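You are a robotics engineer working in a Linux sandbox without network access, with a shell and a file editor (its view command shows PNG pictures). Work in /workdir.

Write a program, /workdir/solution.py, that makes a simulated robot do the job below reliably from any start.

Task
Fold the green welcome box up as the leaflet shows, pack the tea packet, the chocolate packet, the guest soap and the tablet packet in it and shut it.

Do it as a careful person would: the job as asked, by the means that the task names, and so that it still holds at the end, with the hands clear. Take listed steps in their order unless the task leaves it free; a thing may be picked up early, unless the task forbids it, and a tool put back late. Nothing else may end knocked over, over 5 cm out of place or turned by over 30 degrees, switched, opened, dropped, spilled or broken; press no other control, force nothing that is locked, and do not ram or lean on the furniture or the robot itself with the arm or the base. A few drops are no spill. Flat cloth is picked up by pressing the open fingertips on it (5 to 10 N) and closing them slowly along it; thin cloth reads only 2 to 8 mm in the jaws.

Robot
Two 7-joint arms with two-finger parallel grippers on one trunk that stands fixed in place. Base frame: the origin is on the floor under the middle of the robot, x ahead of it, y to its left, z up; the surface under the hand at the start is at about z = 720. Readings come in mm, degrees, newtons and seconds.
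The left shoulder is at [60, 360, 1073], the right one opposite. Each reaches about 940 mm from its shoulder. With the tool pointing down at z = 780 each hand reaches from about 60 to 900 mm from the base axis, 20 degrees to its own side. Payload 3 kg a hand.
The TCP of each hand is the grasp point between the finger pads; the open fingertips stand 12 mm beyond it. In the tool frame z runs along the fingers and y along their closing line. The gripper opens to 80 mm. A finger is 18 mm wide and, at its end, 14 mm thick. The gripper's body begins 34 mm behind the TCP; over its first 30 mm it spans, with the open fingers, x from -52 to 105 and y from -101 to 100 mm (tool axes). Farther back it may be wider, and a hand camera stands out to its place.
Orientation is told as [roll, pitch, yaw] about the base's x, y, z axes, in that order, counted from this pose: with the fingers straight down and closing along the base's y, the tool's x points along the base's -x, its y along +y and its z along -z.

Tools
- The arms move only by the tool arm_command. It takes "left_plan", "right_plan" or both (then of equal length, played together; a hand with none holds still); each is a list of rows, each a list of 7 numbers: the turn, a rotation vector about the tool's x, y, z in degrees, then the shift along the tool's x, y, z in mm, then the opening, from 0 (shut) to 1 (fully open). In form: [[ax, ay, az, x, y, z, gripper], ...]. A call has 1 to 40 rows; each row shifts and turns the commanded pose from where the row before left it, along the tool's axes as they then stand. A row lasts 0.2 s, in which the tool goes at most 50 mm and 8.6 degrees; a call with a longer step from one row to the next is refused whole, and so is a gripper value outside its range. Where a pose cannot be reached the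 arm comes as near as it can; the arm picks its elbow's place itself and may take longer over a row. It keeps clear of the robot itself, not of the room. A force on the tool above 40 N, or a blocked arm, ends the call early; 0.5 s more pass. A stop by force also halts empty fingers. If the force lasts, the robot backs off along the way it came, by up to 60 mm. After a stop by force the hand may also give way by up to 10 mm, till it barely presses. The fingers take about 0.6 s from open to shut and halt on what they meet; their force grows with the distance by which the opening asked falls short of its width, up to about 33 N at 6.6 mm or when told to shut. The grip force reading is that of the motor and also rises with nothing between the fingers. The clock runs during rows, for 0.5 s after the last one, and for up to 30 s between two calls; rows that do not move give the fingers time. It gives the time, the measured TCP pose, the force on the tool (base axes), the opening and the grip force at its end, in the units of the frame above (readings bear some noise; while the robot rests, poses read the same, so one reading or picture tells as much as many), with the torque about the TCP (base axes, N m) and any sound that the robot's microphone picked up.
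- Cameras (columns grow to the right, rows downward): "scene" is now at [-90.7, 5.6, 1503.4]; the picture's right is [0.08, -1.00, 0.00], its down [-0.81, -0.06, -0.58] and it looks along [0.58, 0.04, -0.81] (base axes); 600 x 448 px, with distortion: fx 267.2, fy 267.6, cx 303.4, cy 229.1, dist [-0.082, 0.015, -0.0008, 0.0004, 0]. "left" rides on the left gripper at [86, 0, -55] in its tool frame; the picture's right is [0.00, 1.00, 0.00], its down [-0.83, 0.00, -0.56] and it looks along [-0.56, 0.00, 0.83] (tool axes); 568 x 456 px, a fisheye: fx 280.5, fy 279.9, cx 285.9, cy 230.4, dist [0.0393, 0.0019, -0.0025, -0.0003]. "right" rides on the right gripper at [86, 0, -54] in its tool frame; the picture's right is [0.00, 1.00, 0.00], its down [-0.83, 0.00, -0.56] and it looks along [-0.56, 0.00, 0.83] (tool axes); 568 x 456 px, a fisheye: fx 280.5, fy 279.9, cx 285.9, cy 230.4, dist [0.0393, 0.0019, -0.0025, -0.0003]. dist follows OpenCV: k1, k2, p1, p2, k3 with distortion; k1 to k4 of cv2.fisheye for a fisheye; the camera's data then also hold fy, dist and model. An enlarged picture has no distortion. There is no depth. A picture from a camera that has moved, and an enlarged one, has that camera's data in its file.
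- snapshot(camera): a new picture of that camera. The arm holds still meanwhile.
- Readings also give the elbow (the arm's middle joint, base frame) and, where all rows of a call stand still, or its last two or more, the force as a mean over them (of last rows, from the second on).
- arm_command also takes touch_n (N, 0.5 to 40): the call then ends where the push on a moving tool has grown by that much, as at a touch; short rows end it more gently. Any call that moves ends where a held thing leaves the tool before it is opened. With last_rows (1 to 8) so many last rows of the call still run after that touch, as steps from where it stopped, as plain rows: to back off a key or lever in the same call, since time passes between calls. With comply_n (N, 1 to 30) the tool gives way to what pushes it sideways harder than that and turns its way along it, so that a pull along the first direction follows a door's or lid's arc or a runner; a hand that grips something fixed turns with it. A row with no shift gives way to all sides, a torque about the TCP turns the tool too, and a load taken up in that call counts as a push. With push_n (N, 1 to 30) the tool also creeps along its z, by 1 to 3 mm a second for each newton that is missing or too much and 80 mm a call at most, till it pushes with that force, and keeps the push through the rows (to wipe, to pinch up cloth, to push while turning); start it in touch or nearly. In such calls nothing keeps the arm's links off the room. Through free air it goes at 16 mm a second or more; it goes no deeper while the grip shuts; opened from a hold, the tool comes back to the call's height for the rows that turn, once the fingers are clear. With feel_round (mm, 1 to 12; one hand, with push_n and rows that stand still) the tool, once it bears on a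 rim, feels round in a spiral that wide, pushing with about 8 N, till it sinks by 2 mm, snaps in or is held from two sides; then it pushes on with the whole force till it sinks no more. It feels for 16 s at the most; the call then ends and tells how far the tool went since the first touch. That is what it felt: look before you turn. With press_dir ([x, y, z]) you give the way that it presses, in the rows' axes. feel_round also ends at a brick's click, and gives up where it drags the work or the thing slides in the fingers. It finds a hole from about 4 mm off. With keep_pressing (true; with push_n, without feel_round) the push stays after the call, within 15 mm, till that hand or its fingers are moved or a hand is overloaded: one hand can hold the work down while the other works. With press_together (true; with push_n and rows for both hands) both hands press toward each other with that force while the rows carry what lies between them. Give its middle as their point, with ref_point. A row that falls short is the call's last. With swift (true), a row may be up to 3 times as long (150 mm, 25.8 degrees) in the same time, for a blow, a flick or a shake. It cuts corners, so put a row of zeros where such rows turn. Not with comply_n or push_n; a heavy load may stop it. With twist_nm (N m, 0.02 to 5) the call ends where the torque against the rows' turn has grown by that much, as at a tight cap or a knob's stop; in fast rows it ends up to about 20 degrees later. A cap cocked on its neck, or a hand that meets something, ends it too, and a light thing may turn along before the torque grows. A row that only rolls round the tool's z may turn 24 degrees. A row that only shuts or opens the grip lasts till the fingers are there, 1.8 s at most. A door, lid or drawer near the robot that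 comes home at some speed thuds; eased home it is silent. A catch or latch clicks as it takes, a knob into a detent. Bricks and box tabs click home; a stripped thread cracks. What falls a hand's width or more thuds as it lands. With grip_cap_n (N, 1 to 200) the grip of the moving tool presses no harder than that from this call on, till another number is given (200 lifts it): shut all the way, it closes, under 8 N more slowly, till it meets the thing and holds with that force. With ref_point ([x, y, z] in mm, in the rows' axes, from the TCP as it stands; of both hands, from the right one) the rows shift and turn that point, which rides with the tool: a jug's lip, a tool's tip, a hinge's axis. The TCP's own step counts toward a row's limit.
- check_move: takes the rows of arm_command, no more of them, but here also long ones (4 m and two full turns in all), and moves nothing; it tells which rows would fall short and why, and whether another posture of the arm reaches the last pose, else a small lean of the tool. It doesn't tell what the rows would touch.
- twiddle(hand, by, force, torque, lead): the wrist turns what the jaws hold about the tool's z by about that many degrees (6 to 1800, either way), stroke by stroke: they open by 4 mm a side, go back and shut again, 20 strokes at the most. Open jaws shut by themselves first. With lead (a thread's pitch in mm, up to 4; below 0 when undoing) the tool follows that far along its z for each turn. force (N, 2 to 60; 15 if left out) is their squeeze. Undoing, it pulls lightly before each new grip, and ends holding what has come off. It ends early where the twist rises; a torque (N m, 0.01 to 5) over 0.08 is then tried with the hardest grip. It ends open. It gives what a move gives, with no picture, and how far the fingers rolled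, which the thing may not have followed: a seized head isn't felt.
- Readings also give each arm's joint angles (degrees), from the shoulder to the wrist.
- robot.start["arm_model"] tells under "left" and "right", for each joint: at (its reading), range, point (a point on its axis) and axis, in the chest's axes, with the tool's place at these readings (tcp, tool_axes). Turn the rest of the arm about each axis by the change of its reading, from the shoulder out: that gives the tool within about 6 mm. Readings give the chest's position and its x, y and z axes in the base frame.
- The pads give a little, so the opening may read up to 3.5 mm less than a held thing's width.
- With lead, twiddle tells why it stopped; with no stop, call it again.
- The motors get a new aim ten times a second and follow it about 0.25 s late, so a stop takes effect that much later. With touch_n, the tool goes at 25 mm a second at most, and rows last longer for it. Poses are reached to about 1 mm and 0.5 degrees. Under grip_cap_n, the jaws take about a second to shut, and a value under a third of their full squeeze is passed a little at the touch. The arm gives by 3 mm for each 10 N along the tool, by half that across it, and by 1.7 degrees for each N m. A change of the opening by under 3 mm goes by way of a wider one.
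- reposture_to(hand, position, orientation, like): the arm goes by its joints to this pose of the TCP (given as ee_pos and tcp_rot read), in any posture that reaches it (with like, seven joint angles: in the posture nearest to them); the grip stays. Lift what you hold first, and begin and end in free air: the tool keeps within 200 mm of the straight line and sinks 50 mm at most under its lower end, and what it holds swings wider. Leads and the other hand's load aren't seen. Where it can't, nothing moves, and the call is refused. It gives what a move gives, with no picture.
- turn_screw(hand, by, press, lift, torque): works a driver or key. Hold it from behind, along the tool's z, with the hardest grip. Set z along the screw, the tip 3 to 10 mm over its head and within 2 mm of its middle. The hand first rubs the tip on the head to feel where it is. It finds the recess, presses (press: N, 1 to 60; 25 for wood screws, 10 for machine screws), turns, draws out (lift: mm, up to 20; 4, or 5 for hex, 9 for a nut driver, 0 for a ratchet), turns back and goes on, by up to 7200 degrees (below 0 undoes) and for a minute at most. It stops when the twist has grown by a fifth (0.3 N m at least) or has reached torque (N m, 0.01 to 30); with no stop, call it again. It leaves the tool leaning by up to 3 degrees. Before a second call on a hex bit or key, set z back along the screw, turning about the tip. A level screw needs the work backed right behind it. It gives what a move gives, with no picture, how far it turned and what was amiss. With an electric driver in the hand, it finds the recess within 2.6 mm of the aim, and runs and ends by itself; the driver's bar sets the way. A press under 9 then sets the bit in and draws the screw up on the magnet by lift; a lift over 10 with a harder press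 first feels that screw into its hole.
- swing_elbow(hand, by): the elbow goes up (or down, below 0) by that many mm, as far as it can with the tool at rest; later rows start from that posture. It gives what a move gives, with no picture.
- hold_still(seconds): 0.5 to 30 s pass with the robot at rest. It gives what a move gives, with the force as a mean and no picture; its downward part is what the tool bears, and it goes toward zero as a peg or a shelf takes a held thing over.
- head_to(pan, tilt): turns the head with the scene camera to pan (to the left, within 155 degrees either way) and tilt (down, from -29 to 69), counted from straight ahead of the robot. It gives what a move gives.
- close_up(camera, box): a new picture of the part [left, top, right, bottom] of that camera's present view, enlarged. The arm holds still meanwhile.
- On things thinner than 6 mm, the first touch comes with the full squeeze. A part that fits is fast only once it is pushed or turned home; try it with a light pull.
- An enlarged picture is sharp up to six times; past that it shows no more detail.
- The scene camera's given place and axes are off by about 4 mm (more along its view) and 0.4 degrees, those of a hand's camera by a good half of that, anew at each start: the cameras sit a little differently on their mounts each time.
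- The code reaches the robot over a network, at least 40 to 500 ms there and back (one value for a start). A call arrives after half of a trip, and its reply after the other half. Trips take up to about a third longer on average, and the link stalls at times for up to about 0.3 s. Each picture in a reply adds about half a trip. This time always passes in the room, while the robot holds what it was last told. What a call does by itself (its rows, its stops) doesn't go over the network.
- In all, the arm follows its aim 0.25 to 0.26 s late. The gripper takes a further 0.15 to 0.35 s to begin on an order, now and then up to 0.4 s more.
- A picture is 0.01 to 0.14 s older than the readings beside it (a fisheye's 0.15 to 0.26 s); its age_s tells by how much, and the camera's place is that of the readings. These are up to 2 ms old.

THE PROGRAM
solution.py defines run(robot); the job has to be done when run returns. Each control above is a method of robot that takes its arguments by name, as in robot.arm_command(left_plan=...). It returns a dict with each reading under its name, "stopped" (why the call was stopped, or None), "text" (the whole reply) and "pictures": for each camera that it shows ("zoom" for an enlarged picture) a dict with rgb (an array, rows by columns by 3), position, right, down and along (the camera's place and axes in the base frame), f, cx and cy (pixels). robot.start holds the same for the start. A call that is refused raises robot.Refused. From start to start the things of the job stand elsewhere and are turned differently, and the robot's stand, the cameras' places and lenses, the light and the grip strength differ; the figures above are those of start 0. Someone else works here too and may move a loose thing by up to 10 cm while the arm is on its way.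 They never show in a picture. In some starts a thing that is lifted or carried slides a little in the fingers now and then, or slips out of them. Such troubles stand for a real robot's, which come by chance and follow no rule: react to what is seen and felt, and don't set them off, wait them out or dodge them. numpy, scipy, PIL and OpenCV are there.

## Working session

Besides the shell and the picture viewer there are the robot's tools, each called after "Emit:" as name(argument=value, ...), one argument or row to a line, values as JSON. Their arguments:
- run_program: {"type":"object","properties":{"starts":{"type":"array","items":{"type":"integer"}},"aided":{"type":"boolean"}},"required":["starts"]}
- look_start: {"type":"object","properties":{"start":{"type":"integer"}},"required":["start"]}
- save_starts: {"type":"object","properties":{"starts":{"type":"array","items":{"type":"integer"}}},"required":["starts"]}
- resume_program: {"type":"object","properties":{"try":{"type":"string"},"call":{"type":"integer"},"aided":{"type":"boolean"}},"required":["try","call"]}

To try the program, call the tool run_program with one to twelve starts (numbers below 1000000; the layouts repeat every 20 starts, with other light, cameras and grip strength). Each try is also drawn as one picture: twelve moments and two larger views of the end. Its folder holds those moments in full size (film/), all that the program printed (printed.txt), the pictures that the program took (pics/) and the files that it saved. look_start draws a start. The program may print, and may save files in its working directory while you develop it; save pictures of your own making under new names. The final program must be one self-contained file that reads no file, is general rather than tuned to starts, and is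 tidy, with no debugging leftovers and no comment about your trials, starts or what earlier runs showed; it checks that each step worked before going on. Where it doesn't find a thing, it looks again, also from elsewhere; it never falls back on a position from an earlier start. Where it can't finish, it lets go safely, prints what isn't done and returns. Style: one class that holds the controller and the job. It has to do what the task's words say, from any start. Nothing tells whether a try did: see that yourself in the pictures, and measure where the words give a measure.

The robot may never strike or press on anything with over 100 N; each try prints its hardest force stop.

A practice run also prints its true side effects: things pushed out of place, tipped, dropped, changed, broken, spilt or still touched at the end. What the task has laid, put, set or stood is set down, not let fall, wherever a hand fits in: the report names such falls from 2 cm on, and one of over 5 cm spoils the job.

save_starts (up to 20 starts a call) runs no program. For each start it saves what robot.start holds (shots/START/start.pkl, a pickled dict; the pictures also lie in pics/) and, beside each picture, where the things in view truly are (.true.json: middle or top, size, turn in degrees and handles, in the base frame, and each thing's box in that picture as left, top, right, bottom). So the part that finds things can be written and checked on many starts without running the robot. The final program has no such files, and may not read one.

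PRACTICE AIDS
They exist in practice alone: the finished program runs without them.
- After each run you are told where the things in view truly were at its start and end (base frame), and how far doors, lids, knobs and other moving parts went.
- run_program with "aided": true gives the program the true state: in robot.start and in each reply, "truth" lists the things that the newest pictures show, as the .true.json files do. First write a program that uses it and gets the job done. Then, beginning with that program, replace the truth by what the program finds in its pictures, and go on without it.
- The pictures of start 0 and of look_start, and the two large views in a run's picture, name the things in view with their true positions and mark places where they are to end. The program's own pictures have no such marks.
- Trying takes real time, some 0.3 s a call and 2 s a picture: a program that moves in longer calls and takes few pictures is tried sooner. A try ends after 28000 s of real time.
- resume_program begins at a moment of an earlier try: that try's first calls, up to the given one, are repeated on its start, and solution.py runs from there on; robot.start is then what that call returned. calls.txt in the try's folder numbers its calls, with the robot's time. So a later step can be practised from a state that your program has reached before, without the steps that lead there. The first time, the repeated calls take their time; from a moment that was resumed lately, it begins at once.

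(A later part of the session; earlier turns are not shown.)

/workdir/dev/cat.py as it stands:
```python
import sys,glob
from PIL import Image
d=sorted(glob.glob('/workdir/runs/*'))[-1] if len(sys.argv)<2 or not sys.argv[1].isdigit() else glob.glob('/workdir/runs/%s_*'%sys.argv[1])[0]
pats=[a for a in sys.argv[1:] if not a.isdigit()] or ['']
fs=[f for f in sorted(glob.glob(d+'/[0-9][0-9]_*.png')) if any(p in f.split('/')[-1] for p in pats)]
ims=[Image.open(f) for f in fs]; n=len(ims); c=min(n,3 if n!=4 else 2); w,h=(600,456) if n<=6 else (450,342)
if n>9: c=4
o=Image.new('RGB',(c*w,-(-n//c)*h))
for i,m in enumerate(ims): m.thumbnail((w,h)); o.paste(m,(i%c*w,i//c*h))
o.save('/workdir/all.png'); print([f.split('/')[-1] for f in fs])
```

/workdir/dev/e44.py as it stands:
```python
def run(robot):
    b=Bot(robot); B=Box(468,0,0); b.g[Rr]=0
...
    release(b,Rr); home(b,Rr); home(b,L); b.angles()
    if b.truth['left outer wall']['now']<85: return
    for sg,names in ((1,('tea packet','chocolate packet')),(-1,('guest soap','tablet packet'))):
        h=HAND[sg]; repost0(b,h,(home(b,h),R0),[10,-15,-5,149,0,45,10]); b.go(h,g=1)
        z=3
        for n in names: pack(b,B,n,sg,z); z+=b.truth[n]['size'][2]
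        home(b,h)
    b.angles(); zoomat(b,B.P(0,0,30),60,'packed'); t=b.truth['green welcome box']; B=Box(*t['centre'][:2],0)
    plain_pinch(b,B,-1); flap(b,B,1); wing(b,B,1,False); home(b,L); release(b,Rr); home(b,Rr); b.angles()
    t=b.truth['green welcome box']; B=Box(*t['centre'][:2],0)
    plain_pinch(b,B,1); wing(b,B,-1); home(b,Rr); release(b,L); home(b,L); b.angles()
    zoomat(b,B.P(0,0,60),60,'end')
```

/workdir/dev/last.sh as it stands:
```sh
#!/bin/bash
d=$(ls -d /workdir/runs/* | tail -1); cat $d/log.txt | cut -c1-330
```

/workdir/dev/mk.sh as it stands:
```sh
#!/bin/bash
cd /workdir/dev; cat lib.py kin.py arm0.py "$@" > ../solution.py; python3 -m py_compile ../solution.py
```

Emit:
resume_program(
  try="068_start0",
  call=243,
  aided=true,
)

```text
start 0: the program crashed; ended at 499 s after 7 calls; force stops 1, the hardest at 40 N; side effects: none; picture: runs/069_start0/film.png
truly, at the start (base frame, mm): green welcome box middle [365.0, 25.0, 721.0], turned -89.0 degrees; tea packet middle [620.0, 201.0, 731.0], turned 140.0 degrees; green welcome box inside top [369.0, 25.0, 723.0], turned -89.0 degrees; chocolate packet middle [545.0, 311.0, 728.0], turned -176.0 degrees; guest soap middle [633.0, -224.0, 729.0], turned -53.0 degrees; tablet packet middle [533.0, -238.0, 729.0], turned 161.0 degrees; green welcome box right lid wing middle [539.0, -80.0, 721.0], turned to 0.0 degrees (shut 90.0, open 0.0); green welcome box right back ear middle [453.0, -93.0, 721.0], turned to 0.0 degrees (shut 90.0, open 0.0); welcome box leaflet middle [800.0, -64.0, 853.0], turned -91.0 degrees; green welcome box right inner wall middle [370.0, -169.0, 721.0], turned to 0.0 degrees (shut 90.0, open 0.0); green welcome box left back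 ear middle [447.0, 147.0, 721.0], turned to 0.0 degrees (shut 90.0, open 0.0); green welcome box right wall top middle [369.0, -136.0, 721.0], turned to 0.0 degrees (shut 90.0, open 0.0); green welcome box left lid wing middle [533.0, 138.0, 721.0], turned to 0.0 degrees (shut 90.0, open 0.0); green welcome box left inner wall middle [360.0, 218.0, 721.0], turned to 0.0 degrees (shut 90.0, open 0.0); green welcome box left wall top middle [361.0, 185.0, 721.0], turned to 0.0 degrees (shut 90.0, open 0.0); green welcome box right outer wall middle [368.0, -103.0, 721.0], turned to -0.0 degrees (shut 90.0, open 0.0)
truly, at the end (base frame, mm): green welcome box middle [468.0, -1.0, 721.0], turned -90.0 degrees; tea packet middle [620.0, 201.0, 731.0], turned 140.0 degrees; green welcome box inside top [472.0, -1.0, 723.0], turned -90.0 degrees; chocolate packet middle [545.0, 311.0, 728.0], turned -176.0 degrees; guest soap middle [633.0, -224.0, 729.0], turned -53.0 degrees; tablet packet middle [549.0, -246.0, 729.0], turned 156.0 degrees; green welcome box right lid wing middle [527.0, -109.0, 836.0], turned to 0.1 degrees (shut 90.0, open 0.0); green welcome box left lid wing middle [527.0, 108.0, 836.0], turned to -1.2 degrees (shut 90.0, open 0.0); green welcome box right wall top middle [469.0, -96.0, 781.0], turned to 79.9 degrees (shut 90.0, open 0.0); green welcome box left wall top middle [468.0, 94.0, 781.0], turned to 87.6 degrees (shut 90.0, open 0.0); green welcome box right outer wall middle [469.0, -99.0, 751.0], turned to 89.6 degrees (shut 90.0, open 0.0); green welcome box left outer wall middle [468.0, 98.0, 751.0], turned to 89.5 degrees (shut 90.0, open 0.0); green welcome box right inner wall middle [469.0, -92.0, 753.0], turned to 99.3 degrees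 (shut 90.0, open 0.0); green welcome box left back ear middle [500.0, 95.0, 750.0], turned to 89.5 degrees (shut 90.0, open 0.0); green welcome box left inner wall middle [468.0, 91.0, 752.0], turned to 91.7 degrees (shut 90.0, open 0.0); green welcome box left front ear middle [436.0, 94.0, 750.0], turned to 89.5 degrees (shut 90.0, open 0.0)
truly, parts that move: green welcome box right lid wing turns from 90 (shut) to 0 (open) degrees: 0 at the start, 0 to 0.1 on the way, 0.1 at the end; green welcome box right back ear turns from 90 (shut) to 0 (open) degrees: 0 at the start, 0 to 0 on the way, 0 at the end; green welcome box right inner wall turns from 90 (shut) to 0 (open) degrees: 0 at the start, 0 to 99.5 on the way, 99.3 at the end; green welcome box left back ear turns from 90 (shut) to 0 (open) degrees: 0 at the start, 0 to 90.4 on the way, 89.5 at the end; green welcome box right wall top turns from 90 (shut) to 0 (open) degrees: 0 at the start, 0 to 79.9 on the way, 79.9 at the end; green welcome box left lid wing turns from 90 (shut) to 0 (open) degrees: 0 at the start, -1.3 to 0 on the way, -1.2 at the end; green welcome box left inner wall turns from 90 (shut) to 0 (open) degrees: 0 at the start, 0 to 102.9 on the way, 91.7 at the end; green welcome box left wall top turns from 90 (shut) to 0 (open) degrees: 0 at the start, 0 to 99.3 on the way, 87.6 at the end
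Traceback (most recent call last):
  File "solution.py", line 391, in run
    for n in names: pack(b,B,n,sg,z); z+=b.truth[n]['size'][2]
                    ~~~~^^^^^^^^^^^^
  File "solution.py", line 366, in pack
    h=HAND[sg]; t=b.truth[name]; c=A(*t['centre']); l,w,hh=t['size']; yaw=(t['yaw']*sg+110)%180-110; R=rz(sg*yaw)@R0; g=min(1,(w+22)/80)
                  ~~~~~~~^^^^^^
KeyError: 'tea packet'
```

```bash
cd /workdir/dev; ./last.sh | sed 's/ le[bfio][a-z]*:[0-9-]*//g; s/ ri[bfiow][a-z]*:[0-9-]*//g'; python3 cat.py
```

```text
   t491.3 bawa:89 frwa:90 lewato:88 (468.0, -1.0, 721.0, -90.0, 0)
   t496.4 bawa:89 frwa:90 lewato:88 (468.0, -1.0, 721.0, -90.0, 0)
repost left [12.9, -14.3, -9.0, 149.0, -3.0, 45.4, 6.4] [-0.1  0.2  0.3] Traceback (most recent call last):
  File "/workdir/dev/cat.py", line 8, in <module>
    o=Image.new('RGB',(c*w,-(-n//c)*h))
                             ~~^^~
ZeroDivisionError: integer division or modulo by zero
```

```bash
cd /workdir/dev; python3 - <<'E'
s=open('e44.py').read()
s=s.replace("b.g[Rr]=0\n","""b.g[Rr]=0
    for n,c,sz,y in (('tea packet',(620,201,731),(70,50,22),140),('chocolate packet',(545,311,728),(80,42,17),-176),('guest soap',(633,-224,729),(62,40,19),-53),('tablet packet',(549,-246,729),(78,34,18),156)):
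        b.truth.setdefault(n,dict(centre=c,size=sz,yaw=y,t=0))
""")
open('e44.py','w').write(s)
E
./mk.sh common.py steps.py e44.py && echo OK
```

```text
OK
```

Emit:
resume_program(
  try="068_start0",
  call=243,
  aided=true,
)

```text
start 0: the program ran to its end; ended at 670 s after 84 calls; force stops 0; side effects: none; picture: runs/070_start0/film.png
truly, at the start (base frame, mm): green welcome box middle [365.0, 25.0, 721.0], turned -89.0 degrees; tea packet middle [620.0, 201.0, 731.0], turned 140.0 degrees; green welcome box inside top [369.0, 25.0, 723.0], turned -89.0 degrees; chocolate packet middle [545.0, 311.0, 728.0], turned -176.0 degrees; guest soap middle [633.0, -224.0, 729.0], turned -53.0 degrees; tablet packet middle [533.0, -238.0, 729.0], turned 161.0 degrees; green welcome box right lid wing middle [539.0, -80.0, 721.0], turned to 0.0 degrees (shut 90.0, open 0.0); green welcome box right back ear middle [453.0, -93.0, 721.0], turned to 0.0 degrees (shut 90.0, open 0.0); welcome box leaflet middle [800.0, -64.0, 853.0], turned -91.0 degrees; green welcome box right inner wall middle [370.0, -169.0, 721.0], turned to 0.0 degrees (shut 90.0, open 0.0); green welcome box left back ear middle [447.0, 147.0, 721.0], turned to 0.0 degrees (shut 90.0, open 0.0); green welcome box right wall top middle [369.0, -136.0, 721.0], turned to 0.0 degrees (shut 90.0, open 0.0); green welcome box left lid wing middle [533.0, 138.0, 721.0], turned to 0.0 degrees (shut 90.0, open 0.0); green welcome box left inner wall middle [360.0, 218.0, 721.0], turned to 0.0 degrees (shut 90.0, open 0.0); green welcome box left wall top middle [361.0, 185.0, 721.0], turned to 0.0 degrees (shut 90.0, open 0.0); green welcome box right outer wall middle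 [368.0, -103.0, 721.0], turned to -0.0 degrees (shut 90.0, open 0.0)
truly, at the end (base frame, mm): green welcome box middle [308.0, 39.0, 722.0], turned 1.0 degrees; tea packet middle [460.0, 43.0, 731.0], turned -180.0 degrees; chocolate packet middle [461.0, 43.0, 750.0], turned -180.0 degrees; guest soap middle [462.0, -40.0, 729.0], turned 0.0 degrees; tablet packet middle [459.0, -41.0, 748.0], turned -180.0 degrees; green welcome box lid middle [308.0, 59.0, 822.0], turned to 39.2 degrees (shut 90.0, open 0.0); green welcome box right lid wing middle [417.0, 60.0, 823.0], turned to -1.2 degrees (shut 90.0, open 0.0); green welcome box back wall middle [308.0, 95.0, 751.0], turned to 91.2 degrees (shut 90.0, open 0.0); green welcome box tuck flap middle [309.0, 6.0, 884.0], turned to 0.8 degrees (shut 90.0, open 0.0); green welcome box left lid wing middle [200.0, 57.0, 823.0], turned to 0.1 degrees (shut 90.0, open 0.0); green welcome box right back ear middle [403.0, 72.0, 749.0], turned to 89.5 degrees (shut 90.0, open 0.0); green welcome box right wall top middle [404.0, 41.0, 780.0], turned to 94.9 degrees (shut 90.0, open 0.0); green welcome box right inner wall middle [400.0, 41.0, 751.0], turned to 84.4 degrees (shut 90.0, open 0.0); green welcome box right outer wall middle [407.0, 41.0, 751.0], turned to 89.6 degrees (shut 90.0, open 0.0); green welcome box left wall top middle [213.0, 38.0, 780.0], turned to 94.9 degrees (shut 90.0, open 0.0); green welcome box left inner wall middle [217.0, 38.0, 751.0], turned to 84.4 degrees (shut 90.0, open 0.0)
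truly, parts that move: green welcome box right lid wing turns from 90 (shut) to 0 (open) degrees: 0 at the start, -15.4 to 0.1 on the way, -1.2 at the end; green welcome box right back ear turns from 90 (shut) to 0 (open) degrees: 0 at the start, 0 to 89.5 on the way, 89.5 at the end; green welcome box right inner wall turns from 90 (shut) to 0 (open) degrees: 0 at the start, 0 to 99.3 on the way, 84.4 at the end; green welcome box left back ear turns from 90 (shut) to 0 (open) degrees: 0 at the start, 0 to 0 on the way, 0 at the end; green welcome box right wall top turns from 90 (shut) to 0 (open) degrees: 0 at the start, 0 to 95 on the way, 94.9 at the end; green welcome box left lid wing turns from 90 (shut) to 0 (open) degrees: 0 at the start, -1.2 to 0.1 on the way, 0.1 at the end; green welcome box left inner wall turns from 90 (shut) to 0 (open) degrees: 0 at the start, 0 to 91.7 on the way, 84.4 at the end; green welcome box left wall top turns from 90 (shut) to 0 (open) degrees: 0 at the start, 0 to 94.9 on the way, 94.9 at the end
```

```bash
cd /workdir/dev; ./last.sh | sed -E 's/ (le|ri)(baea|frea|inwa|ouwa|wato):[0-9-]*//g'; python3 cat.py
```

```text
   t491.5 frwa:90 (468.0, -1.0, 721.0, -90.0, 0)
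   t496.6 (468.0, -1.0, 721.0, -90.0, 0)
repost left [13.2, -14.3, -9.3, 149.0, -3.1, 45.2, 6.4] [-0.1  0.4 -0.3] 
t503.7 grip l [622.  200.8 742.2] err[ 2.  -0.2 -0.8] 0.1d F[0.6 0.4 0.8] g49.1 
t508.2 set l [461.9  42.6 750.6] err[-0.1  0.6 -0.9] 0.2d F[ 0.5 -0.1 -0.5] g49.0 
{'name': 'tea packet', 'centre': [460.0, 43.0, 731.0], 'size': [70.0, 50.0, 22.0], 'yaw': -180.0, 'tilt': 0, 'foot_top_z': [720.0, 742.0], 't': 14}
   t510.9 bawa:89 frwa:90 (424.0, -116.0, 721.0, -97.0, 0)
t515.8 grip l [546.1 311.5 736.1] err[ 1.1  0.5 -1.9] 0.1d F[-0.2 -0.9  0.3] g41.5 
t521.0 set l [461.9  42.2 760.7] err[-0.1  0.2 -0.3] 0.4d F[-0.3  0.3 -0.5] g41.5 
{'name': 'chocolate packet', 'centre': [461.0, 43.0, 750.0], 'size': [80.0, 42.0, 17.0], 'yaw': -180.0, 'tilt': 0, 'foot_top_z': [742.0, 759.0], 't': 20}
   t523.6 bawa:89 frwa:90 (424.0, -116.0, 721.0, -97.0, 0)
repost right [12.0, -14.3, -8.1, 149.1, -2.6, 45.1, 5.8] [-0.2  0.3  0. ] 
t537.3 grip r [ 635.5 -226.1  737. ] err[ 2.5 -2.1 -3. ] 0.4d F[ 0.7 -0.4  0.7] g39.4 
t541.6  r [465.3 -39.5 799.8] err[0. 0. 0.] 0.0d F[ 0.5 -0.6 -0.3] g39.4 stopped in row 14 (right hand): the arm was blocked (forearm on something outside); the co the right forearm leant on something, up to 55 N
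t543.8 set r [465.9 -39.1 789. ] err[0. 0. 0.] 0.0d F[-0.8  0.6 -1.5] g39.4 stopped in row 8 (right hand): F changed by as much as was asked; the  the right forearm leant on something, up to 30 N
t545.0  r [465.  -40.  788.2] err[-0.9 -0.9 -0.8] 0.7d F[-0.5 -0.2  0.8] g51.7  the right forearm leant on something, up to 7 N
t546.6  r [466.4 -39.7 918.3] err[ 0.5 -0.6 -0.7] 0.7d F[-0.7  0.   0.3] g51.7  the right forearm leant on something, up to 4 N
{'centre': (633, -224, 729), 'size': (62, 40, 19), 'yaw': -53, 't': 0}
   t546.6 bawa:88 tufl:1 (321.0, -109.0, 721.0, -54.0, 0)
t551.5 grip r [ 548.4 -246.8  735.9] err[-0.6 -0.8 -3.1] 0.6d F[-0.3  0.1  0.1] g33.7 
t556.4 set r [458.3 -41.1 762.9] err[0. 0. 0.] 0.0d F[-0.5  0.7  1.9] g33.7 stopped in row 4 (right hand): F changed by as much as was asked; the 
{'centre': (549, -246, 729), 'size': (78, 34, 18), 'yaw': 156, 't': 0}
   t559.3 bawa:91 frwa:90 li:39 riliwi:-2 (293.0, 29.0, 722.0, -28.0, 0)
   t562.4 bawa:91 li:39 riliwi:-2 (293.0, 29.0, 722.0, -28.0, 0)
repost right [-129.3, 21.8, 126.1, 149.4, 6.3, 44.5, -95.6] [-0.1  0.5 -0.2] 
   J [-52.6, -7.5, 123.5, 157.9, 104.4, 13.2, -120.2] [-15.  28.  81. 164.  60. -19. -92.] elbow [65.2, -249.0, 1378.4]
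   t575.3 frwa:90 li:37 (304.0, 99.0, 722.0, -17.0, 0)
t576.6 pinch r [236.7 -36.8 763.5] err[ 0.2  0.7 -1.1] 0.4d F[-0.3  1.  -0.3] g0.0 
   t576.6 frwa:90 li:37 (304.0, 99.0, 722.0, -17.0, 0)
t577.8 press r [237.  -34.8 752.8] err[0. 0. 0.] 0.0d F[ 0.2 -0.1 -0.3] g0.0 
   t577.8 frwa:90 li:37 (304.0, 99.0, 722.0, -17.0, 0)
repost left [15.1, 0.2, -33.3, 141.5, 59.0, 78.7, 37.0] [ 0.5  0.4 -0.2] 
   J [22.8, -18.4, -11.1, 168.1, 83.3, 57.0, 34.6] [ 25. -18. -12. 168.  84.  56.  35.] elbow [45.8, 383.9, 1399.9]
t587.0 pinch l [347.6 102.1 928.9] err[-1.9 -0.5  0.3] 0.0d F[ 0.2  0.2 -1.1] g0.0 
   t587.0 frwa:90 li:37 (304.0, 99.0, 722.0, -17.0, 0)
t589.8 flap l [318.4 102.3 912.7] err[ 7.4 -0.3 26.1] 41.0d F[ 0.3 -0.2  0.2] g0.0  left hand out of reach, approached as far as the arm can: row 8 (row 8: the arm would meet the robot's body; short by 6.0 mm and 8.0 degrees)
   t589.8 frwa:90 li:37 (304.0, 99.0, 722.0, -17.0, 0)
t593.0 back l [338.9 159.  946. ] err[33.2 -0.6 21.7] 40.8d F[-0.6 -0.3 -0.5] g31.7 
   t593.0 frwa:90 li:37 (304.0, 99.0, 722.0, -17.0, 0)
t603.3 wing l [290.2  95.8 834. ] err[-1.1  1.   0.3] 0.2d F[-0.1  0.3  0.3] g40.0 
   t603.3 bawa:91 frwa:90 li:40 (308.0, 49.0, 722.0, -3.0, 0)
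   t610.2 bawa:91 frwa:90 li:39 (308.0, 49.0, 722.0, -3.0, 0)
   t616.7 bawa:91 frwa:90 li:39 (308.0, 49.0, 722.0, -3.0, 0)
   t620.8 bawa:91 li:39 (308.0, 49.0, 722.0, -3.0, 0)
repost left [-142.4, 17.1, 139.7, 149.1, 15.3, 45.5, -102.2] [ 0.4 -0.1  0. ] 
t632.7  l [338.3 195.7 918. ] err[86.8 80.2 85.4] 0.2d F[ 0.4 -1.5  0.4] g35.8  left hand out of reach, approached as far as the arm can: row 5 (row 5: joint 3, 4 at its end (1 is at the shoulder); short by 28.0 mm and 0.0 degrees)
   J [-139.2, 26.6, 163.6, 173.7, 30.7, 25.6, -91.7] [ -40.   32.   93.  173.   63.  -20. -106.] elbow [21.9, 425.4, 1394.2]
   t637.2 bawa:91 frwa:90 li:39 (307.0, 45.0, 722.0, 0.0, 0)
t638.6 pinch l [251.5 115.9 764.3] err[ 0.   0.4 -0.3] 0.1d F[-0.2 -0.2  0.1] g0.0 
   t638.6 bawa:91 frwa:90 li:39 (307.0, 45.0, 722.0, 0.0, 0)
t639.9 press l [251.8 113.6 753.6] err[0. 0. 0.] 0.0d F[0.5 0.5 1.2] g0.0 
   t639.9 bawa:91 frwa:90 li:39 (308.0, 43.0, 722.0, 0.0, 0)
repost right [-5.3, 0.0, -12.8, 141.6, 58.9, 78.5, 36.9] [-0.3 -0.1  0. ] 
   J [11.4, 6.5, 4.2, 159.8, 98.0, 58.7, 15.1] [ 26.   6. -10. 160.  98.  60.  16.] elbow [173.5, -333.4, 1378.6]
t653.7 wing r [305.3 -29.4 833.3] err[ -1.  -12.6  -0.4] 1.9d F[-0.5 -0.2  0.4] g39.9  right hand out of reach, approached as far as the arm can: row 14 (row 14: joint 5 at its end (1 is at the shoulder); short by 7.0 mm and 2.0 degrees)
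   t653.7 bawa:91 frwa:90 li:39 (308.0, 40.0, 722.0, 1.0, 0)
   t660.4 bawa:91 frwa:90 li:39 (308.0, 40.0, 722.0, 1.0, 0)
   t667.1 bawa:91 frwa:90 li:39 (308.0, 39.0, 722.0, 1.0, 0)
t669.9  l [333.2 207.3 915.7] err[-146.8 -122.7  -64.3] 0.2d F[-0.9  1.4  0.4] g35.7  left hand out of reach, approached as far as the arm can: row 5 (row 5: joint 6, 7 at its end (1 is at the shoulder); short by 25.0 mm and 1.0 degrees)
   t669.9 bawa:91 li:39 (308.0, 39.0, 722.0, 1.0, 0)
['01_packed.png', '02_end.png']
```

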